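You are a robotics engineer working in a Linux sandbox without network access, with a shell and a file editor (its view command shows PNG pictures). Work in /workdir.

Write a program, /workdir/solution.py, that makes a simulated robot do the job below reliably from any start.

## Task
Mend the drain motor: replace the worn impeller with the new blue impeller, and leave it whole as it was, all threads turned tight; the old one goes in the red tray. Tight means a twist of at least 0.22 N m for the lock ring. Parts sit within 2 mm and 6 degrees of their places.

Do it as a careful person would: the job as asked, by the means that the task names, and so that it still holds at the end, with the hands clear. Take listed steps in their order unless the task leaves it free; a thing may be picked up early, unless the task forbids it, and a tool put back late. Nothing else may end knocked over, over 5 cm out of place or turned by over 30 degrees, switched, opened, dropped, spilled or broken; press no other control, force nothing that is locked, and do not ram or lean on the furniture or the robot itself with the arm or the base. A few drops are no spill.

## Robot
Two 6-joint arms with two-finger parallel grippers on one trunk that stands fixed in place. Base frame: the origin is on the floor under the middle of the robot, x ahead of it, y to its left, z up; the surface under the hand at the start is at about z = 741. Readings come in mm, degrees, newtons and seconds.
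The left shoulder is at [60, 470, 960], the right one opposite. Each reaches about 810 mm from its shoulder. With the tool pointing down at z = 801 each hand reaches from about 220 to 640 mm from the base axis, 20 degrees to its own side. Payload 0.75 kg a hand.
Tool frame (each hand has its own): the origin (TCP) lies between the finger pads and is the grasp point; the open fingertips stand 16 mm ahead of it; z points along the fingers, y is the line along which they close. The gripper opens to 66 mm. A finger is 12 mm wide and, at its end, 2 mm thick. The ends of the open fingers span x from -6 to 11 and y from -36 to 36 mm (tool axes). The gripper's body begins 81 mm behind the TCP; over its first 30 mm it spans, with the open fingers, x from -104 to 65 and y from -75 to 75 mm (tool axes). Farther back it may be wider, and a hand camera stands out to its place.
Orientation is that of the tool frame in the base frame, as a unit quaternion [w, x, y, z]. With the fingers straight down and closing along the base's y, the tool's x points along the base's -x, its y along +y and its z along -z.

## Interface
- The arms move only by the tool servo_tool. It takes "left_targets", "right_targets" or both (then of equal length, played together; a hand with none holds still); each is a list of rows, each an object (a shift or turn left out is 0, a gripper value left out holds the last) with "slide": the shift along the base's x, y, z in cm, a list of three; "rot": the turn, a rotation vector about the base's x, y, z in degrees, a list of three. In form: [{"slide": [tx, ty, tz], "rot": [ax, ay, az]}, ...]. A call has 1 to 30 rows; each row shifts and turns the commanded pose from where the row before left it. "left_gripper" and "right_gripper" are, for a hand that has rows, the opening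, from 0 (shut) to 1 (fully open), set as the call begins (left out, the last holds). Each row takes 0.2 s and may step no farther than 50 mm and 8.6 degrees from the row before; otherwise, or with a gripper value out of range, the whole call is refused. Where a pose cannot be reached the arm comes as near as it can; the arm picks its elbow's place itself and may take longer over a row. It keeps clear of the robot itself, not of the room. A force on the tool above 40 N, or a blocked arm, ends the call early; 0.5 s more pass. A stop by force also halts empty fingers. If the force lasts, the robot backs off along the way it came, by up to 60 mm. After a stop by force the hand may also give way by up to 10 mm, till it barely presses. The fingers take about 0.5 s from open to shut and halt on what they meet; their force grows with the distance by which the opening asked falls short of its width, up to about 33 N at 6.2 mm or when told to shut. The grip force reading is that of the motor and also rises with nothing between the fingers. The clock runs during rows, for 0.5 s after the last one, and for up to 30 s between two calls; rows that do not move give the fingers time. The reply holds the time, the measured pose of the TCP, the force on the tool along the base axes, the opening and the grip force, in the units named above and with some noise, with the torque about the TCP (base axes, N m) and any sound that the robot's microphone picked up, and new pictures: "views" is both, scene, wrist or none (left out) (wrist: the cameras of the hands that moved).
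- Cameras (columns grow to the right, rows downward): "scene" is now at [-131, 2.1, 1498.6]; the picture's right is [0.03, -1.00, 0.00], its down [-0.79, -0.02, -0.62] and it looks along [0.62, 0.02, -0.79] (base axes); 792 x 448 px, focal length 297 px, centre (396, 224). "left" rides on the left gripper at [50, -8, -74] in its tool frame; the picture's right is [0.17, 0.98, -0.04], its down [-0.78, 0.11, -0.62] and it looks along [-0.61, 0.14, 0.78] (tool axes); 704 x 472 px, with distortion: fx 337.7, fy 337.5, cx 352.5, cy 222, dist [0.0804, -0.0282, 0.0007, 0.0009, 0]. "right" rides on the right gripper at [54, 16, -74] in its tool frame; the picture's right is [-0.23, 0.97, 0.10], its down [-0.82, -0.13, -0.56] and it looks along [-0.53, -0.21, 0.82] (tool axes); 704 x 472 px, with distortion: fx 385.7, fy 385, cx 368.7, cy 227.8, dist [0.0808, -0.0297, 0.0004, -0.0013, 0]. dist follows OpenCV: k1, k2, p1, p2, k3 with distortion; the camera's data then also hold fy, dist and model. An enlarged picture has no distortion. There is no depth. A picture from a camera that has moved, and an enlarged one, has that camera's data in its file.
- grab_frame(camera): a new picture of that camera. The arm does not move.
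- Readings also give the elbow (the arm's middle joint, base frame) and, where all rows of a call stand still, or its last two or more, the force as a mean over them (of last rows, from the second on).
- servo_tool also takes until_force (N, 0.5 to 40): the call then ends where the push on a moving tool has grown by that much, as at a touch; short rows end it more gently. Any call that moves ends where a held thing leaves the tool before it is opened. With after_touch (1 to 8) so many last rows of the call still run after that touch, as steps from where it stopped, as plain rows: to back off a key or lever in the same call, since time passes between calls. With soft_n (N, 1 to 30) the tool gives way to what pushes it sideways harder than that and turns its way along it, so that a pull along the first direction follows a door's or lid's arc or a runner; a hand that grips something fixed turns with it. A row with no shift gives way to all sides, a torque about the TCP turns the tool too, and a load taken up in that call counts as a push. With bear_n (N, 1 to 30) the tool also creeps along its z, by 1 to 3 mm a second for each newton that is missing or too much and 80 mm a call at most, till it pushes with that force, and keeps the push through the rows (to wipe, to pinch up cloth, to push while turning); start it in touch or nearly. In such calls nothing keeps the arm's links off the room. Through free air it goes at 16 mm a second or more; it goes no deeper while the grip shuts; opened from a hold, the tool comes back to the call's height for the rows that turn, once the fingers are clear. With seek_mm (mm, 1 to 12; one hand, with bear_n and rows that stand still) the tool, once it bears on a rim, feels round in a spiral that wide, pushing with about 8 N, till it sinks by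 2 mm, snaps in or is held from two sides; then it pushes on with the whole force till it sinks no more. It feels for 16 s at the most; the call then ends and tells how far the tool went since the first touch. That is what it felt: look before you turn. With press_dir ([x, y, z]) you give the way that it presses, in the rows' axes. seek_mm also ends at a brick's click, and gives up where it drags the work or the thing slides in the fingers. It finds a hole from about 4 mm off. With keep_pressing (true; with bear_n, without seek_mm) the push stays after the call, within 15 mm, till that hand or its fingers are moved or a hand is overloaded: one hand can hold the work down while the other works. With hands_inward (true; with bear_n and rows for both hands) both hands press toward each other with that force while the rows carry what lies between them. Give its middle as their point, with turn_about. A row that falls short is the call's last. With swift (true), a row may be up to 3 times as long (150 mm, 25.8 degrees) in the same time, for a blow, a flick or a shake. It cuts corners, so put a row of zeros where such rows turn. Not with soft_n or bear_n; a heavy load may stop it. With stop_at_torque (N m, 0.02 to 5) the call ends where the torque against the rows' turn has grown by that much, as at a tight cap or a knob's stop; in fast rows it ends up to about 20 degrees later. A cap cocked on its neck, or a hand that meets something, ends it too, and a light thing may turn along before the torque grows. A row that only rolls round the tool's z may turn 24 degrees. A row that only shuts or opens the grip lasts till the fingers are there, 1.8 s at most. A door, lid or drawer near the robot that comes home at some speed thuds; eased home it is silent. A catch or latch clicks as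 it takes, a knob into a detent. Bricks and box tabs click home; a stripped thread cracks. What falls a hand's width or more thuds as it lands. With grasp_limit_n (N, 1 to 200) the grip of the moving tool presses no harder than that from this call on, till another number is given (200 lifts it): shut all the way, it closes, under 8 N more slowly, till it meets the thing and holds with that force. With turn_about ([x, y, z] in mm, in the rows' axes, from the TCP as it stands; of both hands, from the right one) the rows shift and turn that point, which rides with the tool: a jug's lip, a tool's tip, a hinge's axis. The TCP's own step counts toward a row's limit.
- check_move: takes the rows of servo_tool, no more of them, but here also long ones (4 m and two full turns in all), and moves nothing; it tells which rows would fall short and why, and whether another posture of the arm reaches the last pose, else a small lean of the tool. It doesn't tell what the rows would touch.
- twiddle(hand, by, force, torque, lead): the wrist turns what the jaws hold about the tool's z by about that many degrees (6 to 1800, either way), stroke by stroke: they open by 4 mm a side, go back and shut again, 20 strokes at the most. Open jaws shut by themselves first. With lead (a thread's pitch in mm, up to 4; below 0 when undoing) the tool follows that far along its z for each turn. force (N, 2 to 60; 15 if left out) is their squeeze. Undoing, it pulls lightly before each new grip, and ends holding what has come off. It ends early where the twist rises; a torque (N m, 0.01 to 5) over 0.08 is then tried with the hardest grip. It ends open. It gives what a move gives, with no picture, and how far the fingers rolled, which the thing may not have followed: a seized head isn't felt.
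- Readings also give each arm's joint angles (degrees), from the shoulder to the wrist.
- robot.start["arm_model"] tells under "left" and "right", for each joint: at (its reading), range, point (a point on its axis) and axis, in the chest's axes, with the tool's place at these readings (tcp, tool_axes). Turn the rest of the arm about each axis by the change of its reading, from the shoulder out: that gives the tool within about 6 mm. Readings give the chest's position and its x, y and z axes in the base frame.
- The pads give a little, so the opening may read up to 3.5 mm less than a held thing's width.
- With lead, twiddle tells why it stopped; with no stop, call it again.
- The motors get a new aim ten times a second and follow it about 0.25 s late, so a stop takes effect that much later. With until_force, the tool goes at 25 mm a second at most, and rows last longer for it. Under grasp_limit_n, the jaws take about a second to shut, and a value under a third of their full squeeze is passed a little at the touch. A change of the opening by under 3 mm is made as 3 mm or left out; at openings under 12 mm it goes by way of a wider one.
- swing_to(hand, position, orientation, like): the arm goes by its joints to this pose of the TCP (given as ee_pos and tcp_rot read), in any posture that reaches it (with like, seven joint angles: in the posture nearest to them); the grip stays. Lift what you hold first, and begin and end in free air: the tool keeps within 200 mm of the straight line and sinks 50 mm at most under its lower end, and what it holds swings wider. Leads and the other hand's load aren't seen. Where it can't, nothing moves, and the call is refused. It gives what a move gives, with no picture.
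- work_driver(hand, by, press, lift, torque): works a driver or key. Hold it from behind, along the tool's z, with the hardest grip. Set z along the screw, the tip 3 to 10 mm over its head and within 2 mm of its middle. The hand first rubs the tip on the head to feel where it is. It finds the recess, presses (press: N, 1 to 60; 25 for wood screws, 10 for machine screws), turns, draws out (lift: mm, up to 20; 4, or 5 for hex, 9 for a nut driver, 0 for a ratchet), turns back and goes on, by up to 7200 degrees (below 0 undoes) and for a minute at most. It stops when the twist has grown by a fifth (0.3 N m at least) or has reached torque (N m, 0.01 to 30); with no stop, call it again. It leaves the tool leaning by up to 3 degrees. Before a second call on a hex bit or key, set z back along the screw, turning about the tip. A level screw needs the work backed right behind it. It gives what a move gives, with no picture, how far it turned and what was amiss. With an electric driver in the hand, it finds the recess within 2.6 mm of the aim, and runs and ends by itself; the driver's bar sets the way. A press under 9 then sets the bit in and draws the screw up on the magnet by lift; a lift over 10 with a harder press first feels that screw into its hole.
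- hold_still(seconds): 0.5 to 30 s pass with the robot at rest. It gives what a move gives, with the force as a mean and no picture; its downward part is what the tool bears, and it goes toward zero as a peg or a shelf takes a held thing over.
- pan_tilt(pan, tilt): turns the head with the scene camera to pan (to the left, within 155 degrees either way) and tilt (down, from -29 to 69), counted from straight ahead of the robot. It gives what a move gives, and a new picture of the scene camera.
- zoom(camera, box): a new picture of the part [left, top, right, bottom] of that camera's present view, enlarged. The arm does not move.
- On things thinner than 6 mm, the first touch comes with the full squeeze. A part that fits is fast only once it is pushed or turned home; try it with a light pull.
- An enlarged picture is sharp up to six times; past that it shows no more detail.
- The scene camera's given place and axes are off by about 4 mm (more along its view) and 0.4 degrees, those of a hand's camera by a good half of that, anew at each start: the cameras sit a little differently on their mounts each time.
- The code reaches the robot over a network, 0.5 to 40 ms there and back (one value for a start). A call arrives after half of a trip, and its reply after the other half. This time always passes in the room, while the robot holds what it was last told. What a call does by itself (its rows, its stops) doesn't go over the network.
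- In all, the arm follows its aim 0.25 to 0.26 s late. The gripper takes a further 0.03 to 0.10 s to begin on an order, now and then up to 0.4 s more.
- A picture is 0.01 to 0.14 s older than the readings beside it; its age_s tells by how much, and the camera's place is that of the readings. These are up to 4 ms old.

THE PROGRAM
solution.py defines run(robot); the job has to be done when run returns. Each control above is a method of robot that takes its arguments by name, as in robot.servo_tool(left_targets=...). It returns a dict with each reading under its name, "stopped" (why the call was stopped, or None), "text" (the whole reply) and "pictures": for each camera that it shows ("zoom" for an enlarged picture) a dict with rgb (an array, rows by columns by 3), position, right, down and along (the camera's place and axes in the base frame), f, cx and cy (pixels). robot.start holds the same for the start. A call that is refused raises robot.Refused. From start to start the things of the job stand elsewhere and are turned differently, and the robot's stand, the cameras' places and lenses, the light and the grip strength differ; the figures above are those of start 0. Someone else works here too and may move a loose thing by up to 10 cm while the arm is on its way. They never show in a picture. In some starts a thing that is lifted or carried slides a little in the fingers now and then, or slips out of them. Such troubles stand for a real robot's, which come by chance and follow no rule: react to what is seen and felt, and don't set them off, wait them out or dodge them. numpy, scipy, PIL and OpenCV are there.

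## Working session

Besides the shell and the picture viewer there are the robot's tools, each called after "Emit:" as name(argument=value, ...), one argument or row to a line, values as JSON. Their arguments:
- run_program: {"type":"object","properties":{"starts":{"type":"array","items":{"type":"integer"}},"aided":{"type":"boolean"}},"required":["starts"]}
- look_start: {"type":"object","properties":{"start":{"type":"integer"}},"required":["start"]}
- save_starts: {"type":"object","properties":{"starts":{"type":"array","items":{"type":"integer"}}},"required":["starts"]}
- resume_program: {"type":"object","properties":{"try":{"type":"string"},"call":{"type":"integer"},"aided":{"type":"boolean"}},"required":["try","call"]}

Start 0 reads:
time_s: 0.0
left_ee_pos: [367.7, 197.1, 1034.6]
left_tcp_rot: [-0.009, 0.002, 1.0, 0.007]
left_force: [-0.4, 0.3, 0.7]
left_wrist_torque: [0.01, -0.01, 0.01]
left_gripper_width: 66.0
left_gripper_force: 0.2
left_joint angles: [41.5, 11.1, 0.0, 80.5, 0.1, 89.7, 41.2]
left_elbow: [147.0, 392.9, 1243.0]
right_ee_pos: [345.5, -65.8, 1024.0]
right_tcp_rot: [-0.008, -0.005, 1.0, -0.01]
right_force: [-0.4, -0.8, -0.2]
right_wrist_torque: [0.0, 0.01, -0.02]
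right_gripper_width: 66.0
right_gripper_force: 0.0
right_joint angles: [54.7, 30.0, 0.0, 53.5, 0.2, 97.9, 54.1]
right_elbow: [177.2, -305.0, 1190.1]
chest position: [0.0, -0.0, 960.1]
chest axes: [[1.0, 0.0, 0.0], [0.0, 1.0, 0.0], [0.0, 0.0, 1.0]]
head pan, tilt: [1.5, 51.9]
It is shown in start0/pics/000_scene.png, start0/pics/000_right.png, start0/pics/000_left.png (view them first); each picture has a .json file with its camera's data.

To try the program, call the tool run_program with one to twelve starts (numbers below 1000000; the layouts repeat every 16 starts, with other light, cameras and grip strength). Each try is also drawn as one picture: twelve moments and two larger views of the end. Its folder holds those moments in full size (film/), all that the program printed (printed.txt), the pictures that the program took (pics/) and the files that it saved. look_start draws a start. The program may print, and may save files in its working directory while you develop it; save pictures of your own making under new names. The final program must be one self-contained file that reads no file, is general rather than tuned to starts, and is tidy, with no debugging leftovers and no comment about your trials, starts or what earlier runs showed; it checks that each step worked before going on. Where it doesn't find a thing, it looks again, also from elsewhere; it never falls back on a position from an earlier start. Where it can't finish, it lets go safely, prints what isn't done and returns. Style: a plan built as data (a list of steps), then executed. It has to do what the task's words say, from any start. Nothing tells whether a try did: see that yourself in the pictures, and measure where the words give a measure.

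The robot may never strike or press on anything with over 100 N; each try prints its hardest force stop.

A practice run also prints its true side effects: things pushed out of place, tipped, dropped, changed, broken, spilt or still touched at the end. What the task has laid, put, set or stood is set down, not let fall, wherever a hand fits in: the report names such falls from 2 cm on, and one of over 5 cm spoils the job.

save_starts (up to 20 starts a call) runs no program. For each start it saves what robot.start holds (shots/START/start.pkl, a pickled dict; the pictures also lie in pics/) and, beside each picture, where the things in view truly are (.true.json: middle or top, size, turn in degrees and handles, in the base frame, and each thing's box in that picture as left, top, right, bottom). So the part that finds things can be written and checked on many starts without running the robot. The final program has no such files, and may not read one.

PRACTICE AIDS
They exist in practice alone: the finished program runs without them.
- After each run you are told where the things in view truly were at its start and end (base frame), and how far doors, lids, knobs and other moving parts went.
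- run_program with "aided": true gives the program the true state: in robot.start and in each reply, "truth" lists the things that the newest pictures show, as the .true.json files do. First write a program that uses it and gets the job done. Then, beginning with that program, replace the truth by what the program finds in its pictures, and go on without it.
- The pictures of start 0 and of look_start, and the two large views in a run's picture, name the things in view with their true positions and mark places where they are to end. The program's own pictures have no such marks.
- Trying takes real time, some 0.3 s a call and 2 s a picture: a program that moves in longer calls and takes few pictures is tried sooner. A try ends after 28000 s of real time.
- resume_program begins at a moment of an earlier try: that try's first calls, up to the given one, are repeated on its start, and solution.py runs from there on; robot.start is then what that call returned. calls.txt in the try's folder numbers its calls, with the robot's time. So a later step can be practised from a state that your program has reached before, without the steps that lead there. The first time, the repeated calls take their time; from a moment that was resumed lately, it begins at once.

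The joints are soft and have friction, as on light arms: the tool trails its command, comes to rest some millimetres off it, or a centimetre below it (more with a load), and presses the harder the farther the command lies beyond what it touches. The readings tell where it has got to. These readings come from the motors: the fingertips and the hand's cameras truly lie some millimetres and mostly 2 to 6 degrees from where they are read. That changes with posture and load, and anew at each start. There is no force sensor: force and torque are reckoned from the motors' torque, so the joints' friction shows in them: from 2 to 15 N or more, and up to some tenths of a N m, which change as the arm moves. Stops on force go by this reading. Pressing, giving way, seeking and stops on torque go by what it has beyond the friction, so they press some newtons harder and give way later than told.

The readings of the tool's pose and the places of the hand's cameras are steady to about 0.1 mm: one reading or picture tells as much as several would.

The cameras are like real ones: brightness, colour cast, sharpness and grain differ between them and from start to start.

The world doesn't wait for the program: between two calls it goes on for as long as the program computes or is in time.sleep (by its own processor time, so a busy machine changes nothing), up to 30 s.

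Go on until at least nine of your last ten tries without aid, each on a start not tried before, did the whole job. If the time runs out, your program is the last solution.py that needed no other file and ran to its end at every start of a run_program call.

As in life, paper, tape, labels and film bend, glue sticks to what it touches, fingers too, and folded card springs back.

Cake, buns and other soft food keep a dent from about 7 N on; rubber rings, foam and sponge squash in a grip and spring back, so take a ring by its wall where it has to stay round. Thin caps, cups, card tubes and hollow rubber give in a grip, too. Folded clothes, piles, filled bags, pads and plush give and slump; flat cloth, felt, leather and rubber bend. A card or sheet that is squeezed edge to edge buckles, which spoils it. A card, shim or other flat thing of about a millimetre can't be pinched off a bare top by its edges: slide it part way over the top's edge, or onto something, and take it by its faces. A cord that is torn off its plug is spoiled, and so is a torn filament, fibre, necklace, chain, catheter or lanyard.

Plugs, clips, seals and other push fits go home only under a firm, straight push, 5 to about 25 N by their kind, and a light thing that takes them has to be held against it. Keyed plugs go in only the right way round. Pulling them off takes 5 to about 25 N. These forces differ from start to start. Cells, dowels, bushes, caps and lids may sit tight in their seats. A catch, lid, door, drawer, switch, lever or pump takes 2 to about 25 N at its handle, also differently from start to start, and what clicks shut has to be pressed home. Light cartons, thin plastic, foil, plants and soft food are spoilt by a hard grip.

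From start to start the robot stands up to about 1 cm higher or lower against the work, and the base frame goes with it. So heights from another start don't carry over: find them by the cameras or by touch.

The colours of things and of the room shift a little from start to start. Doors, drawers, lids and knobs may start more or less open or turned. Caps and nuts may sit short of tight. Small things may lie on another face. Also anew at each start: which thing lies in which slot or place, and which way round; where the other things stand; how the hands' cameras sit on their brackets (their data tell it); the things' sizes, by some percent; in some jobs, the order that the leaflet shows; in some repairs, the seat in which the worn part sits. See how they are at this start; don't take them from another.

```bash
cd /workdir; ls -laR . | head -50; cat start0/pics/*.json; nproc; python3 -c "import cv2, scipy, numpy; print(cv2.__version__, scipy.__version__, numpy.__version__)"
```

```text
.:
total 16
drwxr-xr-x  4 agent agent 4096 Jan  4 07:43 .
drwxr-xr-x 22 root  root  4096 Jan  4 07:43 ..
drwxr-xr-x  2 agent agent 4096 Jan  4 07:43 pics
drwxr-xr-x  3 agent agent 4096 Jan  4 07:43 start0

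./pics:
total 8
drwxr-xr-x 2 agent agent 4096 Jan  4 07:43 .
drwxr-xr-x 4 agent agent 4096 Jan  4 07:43 ..

./start0:
total 12
drwxr-xr-x 3 agent agent 4096 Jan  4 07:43 .
drwxr-xr-x 4 agent agent 4096 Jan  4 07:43 ..
drwxr-xr-x 2 agent agent 4096 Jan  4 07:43 pics

./start0/pics:
total 1264
drwxr-xr-x 2 agent agent   4096 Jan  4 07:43 .
drwxr-xr-x 3 agent agent   4096 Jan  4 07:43 ..
-rw-r--r-- 1 agent agent    274 Jan  1  1970 000_left.json
-rw-r--r-- 1 agent agent 375726 Jan  1  1970 000_left.png
-rw-r--r-- 1 agent agent    276 Jan  1  1970 000_right.json
-rw-r--r-- 1 agent agent 380052 Jan  1  1970 000_right.png
-rw-r--r-- 1 agent agent    194 Jan  1  1970 000_scene.json
-rw-r--r-- 1 agent agent 515882 Jan  1  1970 000_scene.png
{"position": [319.0, 188.7, 1109.7], "right": [-0.1667, 0.9844, 0.0557], "down": [0.7886, 0.0992, 0.6068], "along": [0.5918, 0.1451, -0.7929], "f": 337.7, "cx": 352.5, "cy": 222.0, "fy": 337.5, "dist": [0.0804, -0.0282, 0.0007, 0.0009, 0], "model": "radial", "age_s": 0.114}{"position": [292.0, -50.1, 1098.1], "right": [0.2198, 0.9674, -0.1254], "down": [0.8279, -0.117, 0.5485], "along": [0.5159, -0.2244, -0.8268], "f": 385.7, "cx": 368.7, "cy": 227.8, "fy": 385.0, "dist": [0.0808, -0.0297, 0.0004, -0.0013, 0], "model": "radial", "age_s": 0.113}{"position": [-131.0, 2.1, 1498.6], "right": [0.0267, -0.9996, 0.0], "down": [-0.7863, -0.021, -0.6175], "along": [0.6173, 0.0165, -0.7866], "f": 296.6, "cx": 396.0, "cy": 224.0, "age_s": 0.115}2
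4.12.0 1.16.1 2.3.5
```

View /workdir/start0/pics/000_scene.png

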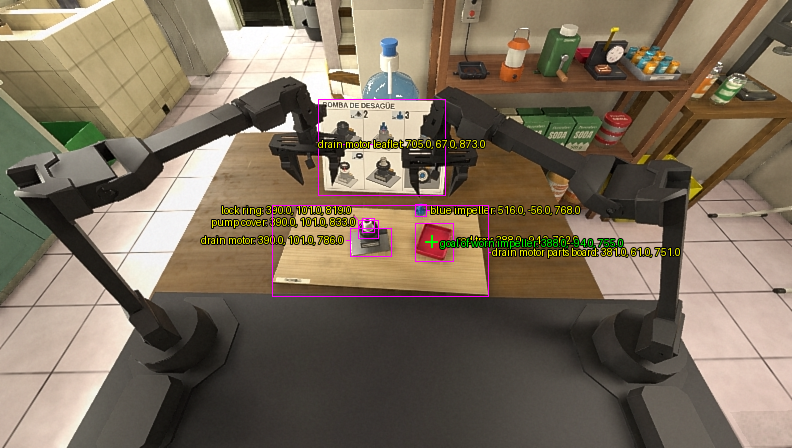

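View /workdir/start0/pics/000_right.png

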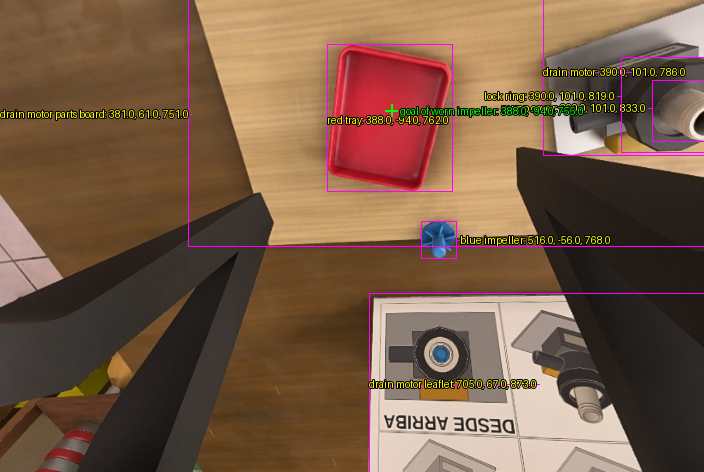

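View /workdir/start0/pics/000_left.png

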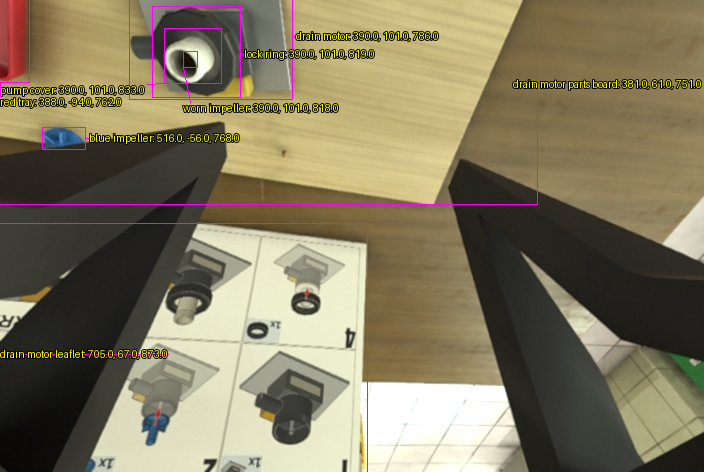

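Emit:
save_starts(
  starts=[0,1,2,3,4,5,6,7,8,9,10,11,12,13,14,15],
)

```text
shots/0: start.pkl, pics/000_scene.true.json, pics/000_right.true.json, pics/000_left.true.json
shots/1: start.pkl, pics/000_scene.true.json, pics/000_right.true.json, pics/000_left.true.json
shots/2: start.pkl, pics/000_scene.true.json, pics/000_right.true.json, pics/000_left.true.json
shots/3: start.pkl, pics/000_scene.true.json, pics/000_right.true.json, pics/000_left.true.json
shots/4: start.pkl, pics/000_scene.true.json, pics/000_right.true.json, pics/000_left.true.json
shots/5: start.pkl, pics/000_scene.true.json, pics/000_right.true.json, pics/000_left.true.json
shots/6: start.pkl, pics/000_scene.true.json, pics/000_right.true.json, pics/000_left.true.json
shots/7: start.pkl, pics/000_scene.true.json, pics/000_right.true.json, pics/000_left.true.json
shots/8: start.pkl, pics/000_scene.true.json, pics/000_right.true.json, pics/000_left.true.json
shots/9: start.pkl, pics/000_scene.true.json, pics/000_right.true.json, pics/000_left.true.json
shots/10: start.pkl, pics/000_scene.true.json, pics/000_right.true.json, pics/000_left.true.json
shots/11: start.pkl, pics/000_scene.true.json, pics/000_right.true.json, pics/000_left.true.json
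shots/12: start.pkl, pics/000_scene.true.json, pics/000_right.true.json, pics/000_left.true.json
shots/13: start.pkl, pics/000_scene.true.json, pics/000_right.true.json, pics/000_left.true.json
shots/14: start.pkl, pics/000_scene.true.json, pics/000_right.true.json, pics/000_left.true.json
shots/15: start.pkl, pics/000_scene.true.json, pics/000_right.true.json, pics/000_left.true.json
```

```bash
cd /workdir; ls shots/0 shots/0/pics; cat shots/0/pics/000_scene.true.json; echo; cat shots/0/pics/000_left.true.json; echo; python3 -c "
import pickle
d=pickle.load(open('shots/0/start.pkl','rb'))
for k,v in d.items():
    if k!='pictures': print(k, v)
for k,v in d['pictures'].items(): print(k, {a:(b if a!='rgb' else b.shape) for a,b in v.items()})
"
```

```text
shots/0:
pics
start.pkl

shots/0/pics:
000_left.json
000_left.png
000_left.true.json
000_right.json
000_right.png
000_right.true.json
000_scene.json
000_scene.png
000_scene.true.json
{"time_s": 0.0, "things": [{"name": "drain motor", "centre": [390.0, 101.0, 786.0], "size": [116.0, 87.0, 69.0], "yaw": -80.0, "tilt": 0, "foot_top_z": [751.0, 821.0], "box": [350, 228, 391, 256]}, {"name": "blue impeller", "centre": [516.0, -56.0, 768.0], "size": [36.0, 36.0, 33.0], "yaw": -17.0, "tilt": 0, "foot_top_z": [751.0, 784.0], "box": [415, 204, 426, 216]}, {"name": "pump cover", "centre": [390.0, 101.0, 833.0], "size": [47.0, 47.0, 40.0], "yaw": -80.0, "tilt": 0, "foot_top_z": [813.0, 853.0], "box": [362, 218, 374, 232]}, {"name": "lock ring", "centre": [390.0, 101.0, 819.0], "size": [57.0, 57.0, 16.0], "yaw": -80.0, "tilt": 0, "foot_top_z": [811.0, 827.0], "box": [358, 220, 378, 238]}, {"name": "worn impeller", "centre": [390.0, 101.0, 818.0], "size": [36.0, 36.0, 33.0], "yaw": -80.0, "tilt": 0, "foot_top_z": [801.0, 834.0]},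 {"name": "scrap", "top": [388.0, -94.0, 755.0], "size": [104.0, 84.0], "yaw": -19.0}, {"name": "red tray", "centre": [388.0, -94.0, 762.0], "size": [110.0, 90.0, 22.0], "yaw": -19.0, "tilt": 0, "foot_top_z": [751.0, 773.0], "box": [415, 223, 453, 261]}, {"name": "drain motor parts board", "centre": [381.0, 61.0, 751.0], "size": [597.0, 289.0, 20.0], "yaw": -93.0, "tilt": 0, "foot_top_z": [741.0, 761.0], "box": [272, 205, 488, 296]}, {"name": "drain motor leaflet", "centre": [705.0, 67.0, 873.0], "size": [420.0, 193.0, 265.0], "yaw": -92.0, "tilt": 0, "foot_top_z": [741.0, 1006.0], "box": [318, 99, 445, 195]}]}
{"time_s": 0.0, "things": [{"name": "drain motor", "centre": [390.0, 101.0, 786.0], "size": [116.0, 87.0, 69.0], "yaw": -80.0, "tilt": 0, "foot_top_z": [751.0, 821.0], "box": [129, -25, 292, 99]}, {"name": "blue impeller", "centre": [516.0, -56.0, 768.0], "size": [36.0, 36.0, 33.0], "yaw": -17.0, "tilt": 0, "foot_top_z": [751.0, 784.0], "box": [42, 127, 85, 149]}, {"name": "pump cover", "centre": [390.0, 101.0, 833.0], "size": [47.0, 47.0, 40.0], "yaw": -80.0, "tilt": 0, "foot_top_z": [813.0, 853.0], "box": [164, 28, 221, 83]}, {"name": "lock ring", "centre": [390.0, 101.0, 819.0], "size": [57.0, 57.0, 16.0], "yaw": -80.0, "tilt": 0, "foot_top_z": [811.0, 827.0], "box": [152, 6, 240, 97]}, {"name": "worn impeller", "centre": [390.0, 101.0, 818.0], "size": [36.0, 36.0, 33.0], "yaw": -80.0, "tilt": 0, "foot_top_z": [801.0, 834.0], "box": [183, 51, 197, 67]}, {"name": "scrap", "top": [388.0, -94.0, 755.0], "size": [104.0, 84.0], "yaw": -19.0}, {"name": "red tray", "centre": [388.0, -94.0, 762.0], "size": [110.0, 90.0, 22.0], "yaw": -19.0, "tilt": 0, "foot_top_z": [751.0, 773.0], "box": [-30, -35, 29, 82]}, {"name": "drain motor parts board", "centre": [381.0, 61.0, 751.0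], "size": [597.0, 289.0, 20.0], "yaw": -93.0, "tilt": 0, "foot_top_z": [741.0, 761.0], "box": [-30, -35, 537, 204]}, {"name": "drain motor leaflet", "centre": [705.0, 67.0, 873.0], "size": [420.0, 193.0, 265.0], "yaw": -92.0, "tilt": 0, "foot_top_z": [741.0, 1006.0], "box": [-30, 223, 367, 480]}]}
stopped None
text time_s: 0.0
left_ee_pos: [367.7, 197.1, 1034.6]
left_tcp_rot: [-0.009, 0.002, 1.0, 0.007]
left_force: [-0.4, 0.3, 0.7]
left_wrist_torque: [0.01, -0.01, 0.01]
left_gripper_width: 66.0
left_gripper_force: 0.2
left_joint angles: [41.5, 11.1, 0.0, 80.5, 0.1, 89.7, 41.2]
left_elbow: [147.0, 392.9, 1243.0]
right_ee_pos: [345.5, -65.8, 1024.0]
right_tcp_rot: [-0.008, -0.005, 1.0, -0.01]
right_force: [-0.4, -0.8, -0.2]
right_wrist_torque: [0.0, 0.01, -0.02]
right_gripper_width: 66.0
right_gripper_force: 0.0
right_joint angles: [54.7, 30.0, 0.0, 53.5, 0.2, 97.9, 54.1]
right_elbow: [177.2, -305.0, 1190.1]
chest position: [0.0, -0.0, 960.1]
chest axes: [[1.0, 0.0, 0.0], [0.0, 1.0, 0.0], [0.0, 0.0, 1.0]]
head pan, tilt: [1.5, 51.9]
time_s 0.0
left_ee_pos [367.7, 197.1, 1034.6]
left_tcp_rot [-0.009, 0.002, 1.0, 0.007]
left_force [-0.4, 0.3, 0.7]
left_wrist_torque [0.01, -0.01, 0.01]
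left_gripper_width 66.0
left_gripper_force 0.2
left_joint angles [41.5, 11.1, 0.0, 80.5, 0.1, 89.7, 41.2]
left_elbow [147.0, 392.9, 1243.0]
right_ee_pos [345.5, -65.8, 1024.0]
right_tcp_rot [-0.008, -0.005, 1.0, -0.01]
right_force [-0.4, -0.8, -0.2]
right_wrist_torque [0.0, 0.01, -0.02]
right_gripper_width 66.0
right_gripper_force 0.0
right_joint angles [54.7, 30.0, 0.0, 53.5, 0.2, 97.9, 54.1]
right_elbow [177.2, -305.0, 1190.1]
chest position [0.0, -0.0, 960.1]
chest axes [[1.0, 0.0, 0.0], [0.0, 1.0, 0.0], [0.0, 0.0, 1.0]]
head pan, tilt [1.5, 51.9]
arm_model {'left': {'at': [41.51, 11.12, 0.01, 80.53, 0.12, 89.71, 41.21], 'range': [[-175.0, 175.0], [-104.0, 70.0], [0.0, 0.0], [2.0, 178.0], [-175.0, 175.0], [-105.0, 126.0], [-175.0, 175.0]], 'point': [[60.0, 470.0, -48.1], [60.0, 470.0, 0.0], [60.0, 470.0, 0.0], [147.1, 392.9, 282.9], [296.8, 260.4, 277.1], [371.6, 194.2, 274.2], [369.6, 195.7, 169.5]], 'axis': [[0.0, 0.0, -1.0], [0.6628, 0.7488, 0.0], [0.0, 0.0, 0.0], [0.6628, 0.7488, 0.0], [-0.7485, 0.6625, 0.0288], [0.6627, 0.7489, -0.0021], [0.0191, -0.0141, 0.9997]], 'slides': [False, False, False, False, False, False, False], 'tcp': [367.9, 197.0, 74.6], 'tool_axes': [[-0.9998, 0.0042, 0.0184], [0.0045, 0.9999, 0.0141], [-0.0183, 0.0141, -0.9997]]}, 'right': {'at': [54.69, 30.02, 0.01, 53.47, 0.16, 97.95, 54.14], 'range': [[-175.0, 175.0], [-104.0, 70.0], [0.0, 0.0], [2.0, 178.0], [-175.0, 175.0], [-105.0, 126.0], [-175.0, 175.0]], 'point': [[60.0, -470.0, -48.0], [60.0, -470.0, 0.0], [60.0, -470.0, 0.0], [176.6, -305.4, 230.0], [291.4, -143.3, 252.6], [348.8, -62.2, 263.9], [347.1, -64.2, 159.2]], 'axis': [[0.0, 0.0, 1.0], [-0.816, 0.578, 0.0], [0.0, 0.0, 0.0], [-0.816, 0.578, 0.0], [0.5743, 0.8108, 0.1133], [-0.8162, 0.5777, 0.0027], [-0.0168, -0.019, -0.9997]],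 'slides': [False, False, False, False, False, False, False], 'tcp': [345.6, -66.0, 64.3], 'tool_axes': [[-0.9998, -0.009, 0.0161], [-0.0093, 0.9998, -0.0188], [-0.016, -0.019, -0.9997]]}}
scene {'position': array([-131. ,    2.1, 1498.6]), 'right': array([ 0.0267, -0.9996,  0.    ]), 'down': array([-0.7863, -0.021 , -0.6175]), 'along': array([ 0.6173,  0.0165, -0.7866]), 'f': 296.6, 'cx': 396.0, 'cy': 224.0, 'age_s': 0.115, 'rgb': (448, 792, 3)}
right {'position': array([ 292. ,  -50.1, 1098.1]), 'right': array([ 0.2198,  0.9674, -0.1254]), 'down': array([ 0.8279, -0.117 ,  0.5485]), 'along': array([ 0.5159, -0.2244, -0.8268]), 'f': 385.7, 'cx': 368.7, 'cy': 227.8, 'fy': 385.0, 'dist': array([ 0.0808, -0.0297,  0.0004, -0.0013,  0.    ]), 'model': 'radial', 'age_s': 0.113, 'rgb': (472, 704, 3)}
left {'position': array([ 319. ,  188.7, 1109.7]), 'right': array([-0.1667,  0.9844,  0.0557]), 'down': array([0.7886, 0.0992, 0.6068]), 'along': array([ 0.5918,  0.1451, -0.7929]), 'f': 337.7, 'cx': 352.5, 'cy': 222.0, 'fy': 337.5, 'dist': array([ 0.0804, -0.0282,  0.0007,  0.0009,  0.    ]), 'model': 'radial', 'age_s': 0.114, 'rgb': (472, 704, 3)}
```

```bash
cd /workdir; python3 -c "
import json,pickle
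for s in range(16):
    t=json.load(open(f'shots/{s}/pics/000_scene.true.json'))['things']
    d=pickle.load(open(f'shots/{s}/start.pkl','rb'))
    print('---',s, d['left_ee_pos'], d['right_ee_pos'], d['head pan, tilt'], d['pictures']['scene']['position'], d['pictures']['scene']['f'])
    for x in t: print('   ',x['name'],x.get('centre',x.get('top')),x['size'],x['yaw'],x.get('tilt'),x.get('foot_top_z'))
"
python3 -c "
from PIL import Image
for k in range(2):
    W=Image.new('RGB',(792*2,448*4))
    for i in range(8):
        W.paste(Image.open(f'/workdir/shots/{k*8+i}/pics/000_scene.png'),((i%2)*792,(i//2)*448))
    W.save(f'/workdir/pics/all{k}.png')
"
```

```text
--- 0 [367.7, 197.1, 1034.6] [345.5, -65.8, 1024.0] [1.5, 51.9] [-131.     2.1 1498.6] 296.6
    drain motor [390.0, 101.0, 786.0] [116.0, 87.0, 69.0] -80.0 0 [751.0, 821.0]
    blue impeller [516.0, -56.0, 768.0] [36.0, 36.0, 33.0] -17.0 0 [751.0, 784.0]
    pump cover [390.0, 101.0, 833.0] [47.0, 47.0, 40.0] -80.0 0 [813.0, 853.0]
    lock ring [390.0, 101.0, 819.0] [57.0, 57.0, 16.0] -80.0 0 [811.0, 827.0]
    worn impeller [390.0, 101.0, 818.0] [36.0, 36.0, 33.0] -80.0 0 [801.0, 834.0]
    scrap [388.0, -94.0, 755.0] [104.0, 84.0] -19.0 None None
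    red tray [388.0, -94.0, 762.0] [110.0, 90.0, 22.0] -19.0 0 [751.0, 773.0]
    drain motor parts board [381.0, 61.0, 751.0] [597.0, 289.0, 20.0] -93.0 0 [741.0, 761.0]
    drain motor leaflet [705.0, 67.0, 873.0] [420.0, 193.0, 265.0] -92.0 0 [741.0, 1006.0]
--- 1 [335.8, 111.0, 988.0] [324.3, -139.7, 988.2] [10.9, 59.3] [-140.2   12.9 1489.3] 322.2
    drain motor [389.0, 30.0, 798.0] [114.0, 86.0, 69.0] -96.0 0 [764.0, 832.0]
    blue impeller [538.0, -71.0, 780.0] [35.0, 35.0, 32.0] -11.0 0 [764.0, 796.0]
    pump cover [389.0, 30.0, 845.0] [47.0, 47.0, 40.0] -96.0 0 [825.0, 865.0]
    lock ring [389.0, 30.0, 831.0] [56.0, 56.0, 16.0] -96.0 0 [823.0, 839.0]
    worn impeller [389.0, 30.0, 829.0] [35.0, 35.0, 32.0] -96.0 0 [813.0, 846.0]
    scrap [378.0, -160.0, 768.0] [104.0, 84.0] -104.0 None None
    red tray [378.0, -160.0, 775.0] [110.0, 90.0, 22.0] -104.0 0 [764.0, 786.0]
    drain motor parts board [440.0, 49.0, 763.0] [591.0, 286.0, 20.0] -106.0 0 [753.0, 773.0]
    drain motor leaflet [744.0, 40.0, 886.0] [420.0, 193.0, 265.0] -100.0 0 [753.0, 1018.0]
--- 2 [315.4, 160.3, 1031.2] [335.3, -107.0, 974.4] [15.9, 54.7] [-136.6   20.1 1495.1] 333.8
    drain motor [365.0, 91.0, 785.0] [115.0, 86.0, 69.0] -54.0 0 [750.0, 820.0]
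    blue impeller [516.0, 51.0, 767.0] [36.0, 36.0, 33.0] 129.0 0 [750.0, 783.0]
    pump cover [365.0, 91.0, 832.0] [47.0, 47.0, 40.0] -54.0 0 [812.0, 852.0]
    lock ring [365.0, 91.0, 818.0] [57.0, 57.0, 16.0] -54.0 0 [810.0, 826.0]
    worn impeller [365.0, 91.0, 817.0] [36.0, 36.0, 33.0] -54.0 0 [800.0, 833.0]
    scrap [405.0, -123.0, 754.0] [104.0, 84.0] 114.0 None None
    red tray [405.0, -123.0, 761.0] [110.0, 90.0, 22.0] 114.0 0 [750.0, 772.0]
    drain motor parts board [389.0, 92.0, 750.0] [595.0, 288.0, 20.0] -83.0 0 [740.0, 760.0]
    drain motor leaflet [708.0, 47.0, 873.0] [420.0, 193.0, 265.0] -84.0 0 [740.0, 1005.0]
--- 3 [304.1, 182.2, 1099.8] [341.2, -83.9, 1004.4] [8.4, 44.7] [-125.4   12.  1508.7] 310.5
    drain motor [429.0, 96.0, 786.0] [116.0, 87.0, 69.0] -88.0 0 [752.0, 821.0]
    blue impeller [542.0, -87.0, 764.0] [36.0, 36.0, 33.0] -101.0 28 [739.0, 788.0]
    pump cover [429.0, 96.0, 834.0] [47.0, 47.0, 40.0] -88.0 0 [813.0, 854.0]
    lock ring [429.0, 96.0, 820.0] [57.0, 57.0, 16.0] -88.0 0 [811.0, 828.0]
    scrap [346.0, -164.0, 756.0] [104.0, 84.0] 89.0 None None
    red tray [346.0, -164.0, 763.0] [110.0, 90.0, 22.0] 89.0 0 [752.0, 774.0]
    drain motor parts board [386.0, 29.0, 751.0] [598.0, 289.0, 20.0] -91.0 0 [741.0, 761.0]
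    drain motor leaflet [692.0, 108.0, 874.0] [420.0, 193.0, 265.0] -87.0 0 [741.0, 1006.0]
--- 4 [342.8, 303.1, 1075.4] [350.4, -18.7, 987.3] [27.5, 53.6] [-141.1   34.3 1496.5] 371.6
    drain motor [397.0, 197.0, 799.0] [113.0, 85.0, 68.0] -76.0 0 [765.0, 833.0]
    blue impeller [576.0, -1.0, 781.0] [35.0, 35.0, 32.0] 150.0 0 [765.0, 797.0]
    pump cover [397.0, 197.0, 845.0] [46.0, 46.0, 39.0] -76.0 0 [825.0, 865.0]
    lock ring [397.0, 197.0, 831.0] [55.0, 55.0, 16.0] -76.0 0 [823.0, 839.0]
    worn impeller [397.0, 197.0, 830.0] [35.0, 35.0, 32.0] -76.0 0 [814.0, 846.0]
    scrap [433.0, -13.0, 769.0] [104.0, 84.0] -174.0 None None
    red tray [433.0, -13.0, 776.0] [110.0, 90.0, 22.0] -174.0 0 [765.0, 787.0]
    drain motor parts board [444.0, 189.0, 765.0] [582.0, 282.0, 20.0] -86.0 0 [755.0, 775.0]
    drain motor leaflet [742.0, 106.0, 887.0] [420.0, 193.0, 265.0] -95.0 0 [755.0, 1020.0]
--- 5 [370.0, 194.1, 1022.4] [276.3, -81.3, 1052.2] [-0.4, 56.8] [-1.3610e+02 -5.0000e-01  1.4923e+03] 365.0
    drain motor [437.0, 121.0, 782.0] [120.0, 90.0, 72.0] -148.0 0 [746.0, 818.0]
    blue impeller [566.0, -77.0, 763.0] [37.0, 37.0, 34.0] -19.0 0 [746.0, 780.0]
    pump cover [437.0, 121.0, 831.0] [49.0, 49.0, 42.0] -148.0 0 [810.0, 852.0]
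    lock ring [437.0, 121.0, 816.0] [59.0, 59.0, 17.0] -148.0 0 [808.0, 825.0]
    scrap [401.0, -61.0, 750.0] [104.0, 84.0] 164.0 None None
    drain motor parts board [472.0, 149.0, 746.0] [619.0, 300.0, 21.0] -95.0 0 [735.0, 756.0]
    red tray [401.0, -61.0, 757.0] [110.0, 90.0, 22.0] 164.0 0 [746.0, 768.0]
    drain motor leaflet [767.0, 138.0, 868.0] [420.0, 193.0, 265.0] -88.0 0 [735.0, 1000.0]
--- 6 [268.1, 110.0, 1060.1] [338.2, -96.1, 977.4] [-21.4, 43.9] [-129.6  -30.3 1509.8] 328.7
    drain motor [419.0, 71.0, 788.0] [115.0, 86.0, 69.0] -95.0 0 [753.0, 823.0]
    blue impeller [504.0, -54.0, 770.0] [36.0, 36.0, 33.0] 156.0 0 [753.0, 786.0]
    pump cover [419.0, 71.0, 835.0] [47.0, 47.0, 40.0] -95.0 0 [815.0, 855.0]
    lock ring [419.0, 71.0, 821.0] [57.0, 57.0, 16.0] -95.0 0 [813.0, 829.0]
    scrap [411.0, -136.0, 757.0] [104.0, 84.0] 121.0 None None
    red tray [411.0, -136.0, 764.0] [110.0, 90.0, 22.0] 121.0 0 [753.0, 775.0]
    drain motor parts board [359.0, 65.0, 753.0] [596.0, 288.0, 20.0] -84.0 0 [743.0, 763.0]
    drain motor leaflet [685.0, -42.0, 875.0] [420.0, 193.0, 265.0] -83.0 0 [743.0, 1008.0]
--- 7 [314.4, 163.1, 1082.4] [273.5, -91.9, 1054.8] [26.7, 58.5] [-145.4   31.  1490.2] 273.1
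    drain motor [408.0, 80.0, 788.0] [115.0, 86.0, 69.0] -73.0 0 [754.0, 823.0]
    blue impeller [558.0, 50.0, 766.0] [36.0, 36.0, 33.0] -22.0 32 [741.0, 791.0]
    pump cover [408.0, 80.0, 835.0] [47.0, 47.0, 40.0] -73.0 0 [815.0, 855.0]
    lock ring [408.0, 80.0, 821.0] [57.0, 57.0, 16.0] -73.0 0 [813.0, 829.0]
    worn impeller [408.0, 80.0, 820.0] [36.0, 36.0, 33.0] -73.0 0 [804.0, 836.0]
    scrap [366.0, -63.0, 758.0] [104.0, 84.0] -10.0 None None
    red tray [366.0, -63.0, 765.0] [110.0, 90.0, 22.0] -10.0 0 [754.0, 776.0]
    drain motor parts board [412.0, 116.0, 753.0] [595.0, 288.0, 20.0] -99.0 0 [743.0, 763.0]
--- 8 [374.0, 294.1, 1068.0] [349.9, -25.6, 975.6] [-0.4, 52.5] [-1.3160e+02 -5.0000e-01  1.4978e+03] 299.0
    drain motor [398.0, 170.0, 787.0] [111.0, 83.0, 67.0] -47.0 0 [753.0, 820.0]
    blue impeller [538.0, -63.0, 765.0] [34.0, 34.0, 31.0] -11.0 24 [743.0, 787.0]
    pump cover [398.0, 170.0, 832.0] [45.0, 45.0, 39.0] -47.0 0 [813.0, 851.0]
    lock ring [398.0, 170.0, 819.0] [55.0, 55.0, 16.0] -47.0 0 [811.0, 826.0]
    worn impeller [398.0, 170.0, 817.0] [34.0, 34.0, 31.0] -47.0 0 [802.0, 833.0]
    scrap [362.0, -70.0, 757.0] [104.0, 84.0] -178.0 None None
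    red tray [362.0, -70.0, 764.0] [110.0, 90.0, 22.0] -178.0 0 [753.0, 775.0]
    drain motor parts board [400.0, 90.0, 753.0] [573.0, 277.0, 19.0] -96.0 0 [743.0, 763.0]
    drain motor leaflet [721.0, 5.0, 876.0] [420.0, 193.0, 265.0] -97.0 0 [743.0, 1009.0]
--- 9 [360.2, 302.6, 1069.7] [287.9, -15.8, 1031.5] [6.4, 61.6] [-141.9    7.3 1486.7] 328.7
    drain motor [325.0, 179.0, 796.0] [115.0, 87.0, 69.0] -81.0 0 [761.0, 830.0]
    blue impeller [562.0, -14.0, 773.0] [36.0, 36.0, 33.0] 10.0 28 [750.0, 797.0]
    pump cover [325.0, 179.0, 843.0] [47.0, 47.0, 40.0] -81.0 0 [823.0, 863.0]
    lock ring [325.0, 179.0, 829.0] [57.0, 57.0, 16.0] -81.0 0 [821.0, 837.0]
    scrap [447.0, -59.0, 765.0] [104.0, 84.0] -113.0 None None
    red tray [447.0, -59.0, 772.0] [110.0, 90.0, 22.0] -113.0 0 [761.0, 783.0]
    drain motor parts board [358.0, 152.0, 761.0] [597.0, 289.0, 20.0] -76.0 0 [750.0, 771.0]
    drain motor leaflet [669.0, 161.0, 883.0] [420.0, 193.0, 265.0] -73.0 0 [750.0, 1016.0]
--- 10 [333.3, 116.8, 1017.2] [315.1, -160.5, 1095.4] [0.4, 52.0] [-1.3120e+02  6.0000e-01  1.4984e+03] 316.1
    drain motor [446.0, 67.0, 785.0] [117.0, 88.0, 70.0] -96.0 0 [749.0, 820.0]
    blue impeller [554.0, -214.0, 766.0] [36.0, 36.0, 33.0] 103.0 0 [749.0, 783.0]
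    pump cover [446.0, 67.0, 832.0] [48.0, 48.0, 41.0] -96.0 0 [812.0, 853.0]
    lock ring [446.0, 67.0, 818.0] [58.0, 58.0, 17.0] -96.0 0 [810.0, 826.0]
    scrap [385.0, -178.0, 753.0] [104.0, 84.0] 63.0 None None
    drain motor parts board [485.0, -6.0, 749.0] [604.0, 292.0, 20.0] -103.0 0 [739.0, 759.0]
    red tray [385.0, -178.0, 760.0] [110.0, 90.0, 22.0] 63.0 0 [749.0, 771.0]
--- 11 [416.2, 392.5, 1077.1] [350.8, 0.9, 987.6] [18.2, 59.2] [-142.2   21.3 1489.4] 343.4
    drain motor [352.0, 206.0, 801.0] [120.0, 90.0, 72.0] -127.0 0 [765.0, 837.0]
    blue impeller [500.0, -27.0, 782.0] [37.0, 37.0, 34.0] -162.0 0 [765.0, 799.0]
    pump cover [352.0, 206.0, 850.0] [49.0, 49.0, 42.0] -127.0 0 [829.0, 871.0]
    lock ring [352.0, 206.0, 835.0] [59.0, 59.0, 17.0] -127.0 0 [827.0, 844.0]
    scrap [369.0, -29.0, 769.0] [104.0, 84.0] 126.0 None None
    red tray [369.0, -29.0, 776.0] [110.0, 90.0, 22.0] 126.0 0 [765.0, 787.0]
    drain motor parts board [393.0, 175.0, 764.0] [619.0, 300.0, 21.0] -82.0 0 [754.0, 775.0]
    drain motor leaflet [699.0, 91.0, 887.0] [420.0, 193.0, 265.0] -80.0 0 [754.0, 1019.0]
--- 12 [277.9, 80.2, 1058.2] [292.2, -199.8, 1104.0] [16.0, 59.6] [-141.9   18.7 1489. ] 276.3
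    drain motor [425.0, 3.0, 783.0] [116.0, 87.0, 69.0] -89.0 0 [749.0, 818.0]
    blue impeller [471.0, -171.0, 765.0] [36.0, 36.0, 33.0] 171.0 0 [749.0, 781.0]
    pump cover [425.0, 3.0, 830.0] [47.0, 47.0, 40.0] -89.0 0 [810.0, 851.0]
    lock ring [425.0, 3.0, 816.0] [57.0, 57.0, 16.0] -89.0 0 [808.0, 825.0]
    scrap [370.0, -128.0, 753.0] [104.0, 84.0] -32.0 None None
    drain motor parts board [384.0, 4.0, 748.0] [597.0, 289.0, 20.0] -92.0 0 [738.0, 758.0]
    red tray [370.0, -128.0, 760.0] [110.0, 90.0, 22.0] -32.0 0 [749.0, 771.0]
--- 13 [321.3, 147.1, 1056.2] [314.8, -160.7, 1051.2] [-21.3, 61.1] [-145.5  -23.9 1487.2] 284.7
    drain motor [410.0, 37.0, 798.0] [118.0, 89.0, 71.0] -118.0 0 [762.0, 833.0]
    blue impeller [474.0, -167.0, 779.0] [36.0, 36.0, 34.0] 167.0 0 [762.0, 796.0]
    pump cover [410.0, 37.0, 846.0] [48.0, 48.0, 41.0] -118.0 0 [825.0, 867.0]
    lock ring [410.0, 37.0, 832.0] [58.0, 58.0, 17.0] -118.0 0 [823.0, 840.0]
    scrap [323.0, -224.0, 766.0] [104.0, 84.0] 91.0 None None
    red tray [323.0, -224.0, 773.0] [110.0, 90.0, 22.0] 91.0 0 [762.0, 784.0]
    drain motor parts board [400.0, -14.0, 762.0] [611.0, 296.0, 21.0] -99.0 0 [751.0, 772.0]
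    drain motor leaflet [675.0, -143.0, 884.0] [420.0, 193.0, 265.0] -99.0 0 [751.0, 1017.0]
--- 14 [387.0, 455.7, 1075.9] [288.0, -27.6, 1059.5] [-1.4, 50.6] [-129.8   -2.  1500.3] 337.8
    drain motor [421.0, 207.0, 798.0] [112.0, 84.0, 67.0] -105.0 0 [764.0, 832.0]
    blue impeller [477.0, 131.0, 780.0] [35.0, 35.0, 32.0] 140.0 0 [764.0, 796.0]
    pump cover [421.0, 207.0, 844.0] [46.0, 46.0, 39.0] -105.0 0 [824.0, 863.0]
    lock ring [421.0, 207.0, 830.0] [55.0, 55.0, 16.0] -105.0 0 [822.0, 838.0]
    scrap [381.0, 76.0, 768.0] [104.0, 84.0] 93.0 None None
    red tray [381.0, 76.0, 775.0] [110.0, 90.0, 22.0] 93.0 0 [764.0, 786.0]
    drain motor leaflet [613.0, 356.0, 887.0] [420.0, 193.0, 265.0] -71.0 0 [754.0, 1019.0]
    drain motor parts board [360.0, 242.0, 764.0] [579.0, 280.0, 20.0] -75.0 0 [754.0, 774.0]
--- 15 [306.3, 178.5, 1064.9] [333.3, -113.3, 1002.2] [-5.2, 57.1] [-136.8   -6.4 1492. ] 275.9
    drain motor [453.0, 111.0, 785.0] [118.0, 89.0, 71.0] -118.0 0 [750.0, 821.0]
    blue impeller [617.0, 104.0, 767.0] [36.0, 36.0, 33.0] 61.0 0 [750.0, 783.0]
    pump cover [453.0, 111.0, 833.0] [48.0, 48.0, 41.0] -118.0 0 [813.0, 854.0]
    lock ring [453.0, 111.0, 819.0] [58.0, 58.0, 17.0] -118.0 0 [811.0, 827.0]
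    scrap [477.0, -61.0, 754.0] [104.0, 84.0] 8.0 None None
    red tray [477.0, -61.0, 761.0] [110.0, 90.0, 22.0] 8.0 0 [750.0, 772.0]
    drain motor parts board [475.0, 135.0, 749.0] [610.0, 295.0, 21.0] -81.0 0 [739.0, 760.0]
```

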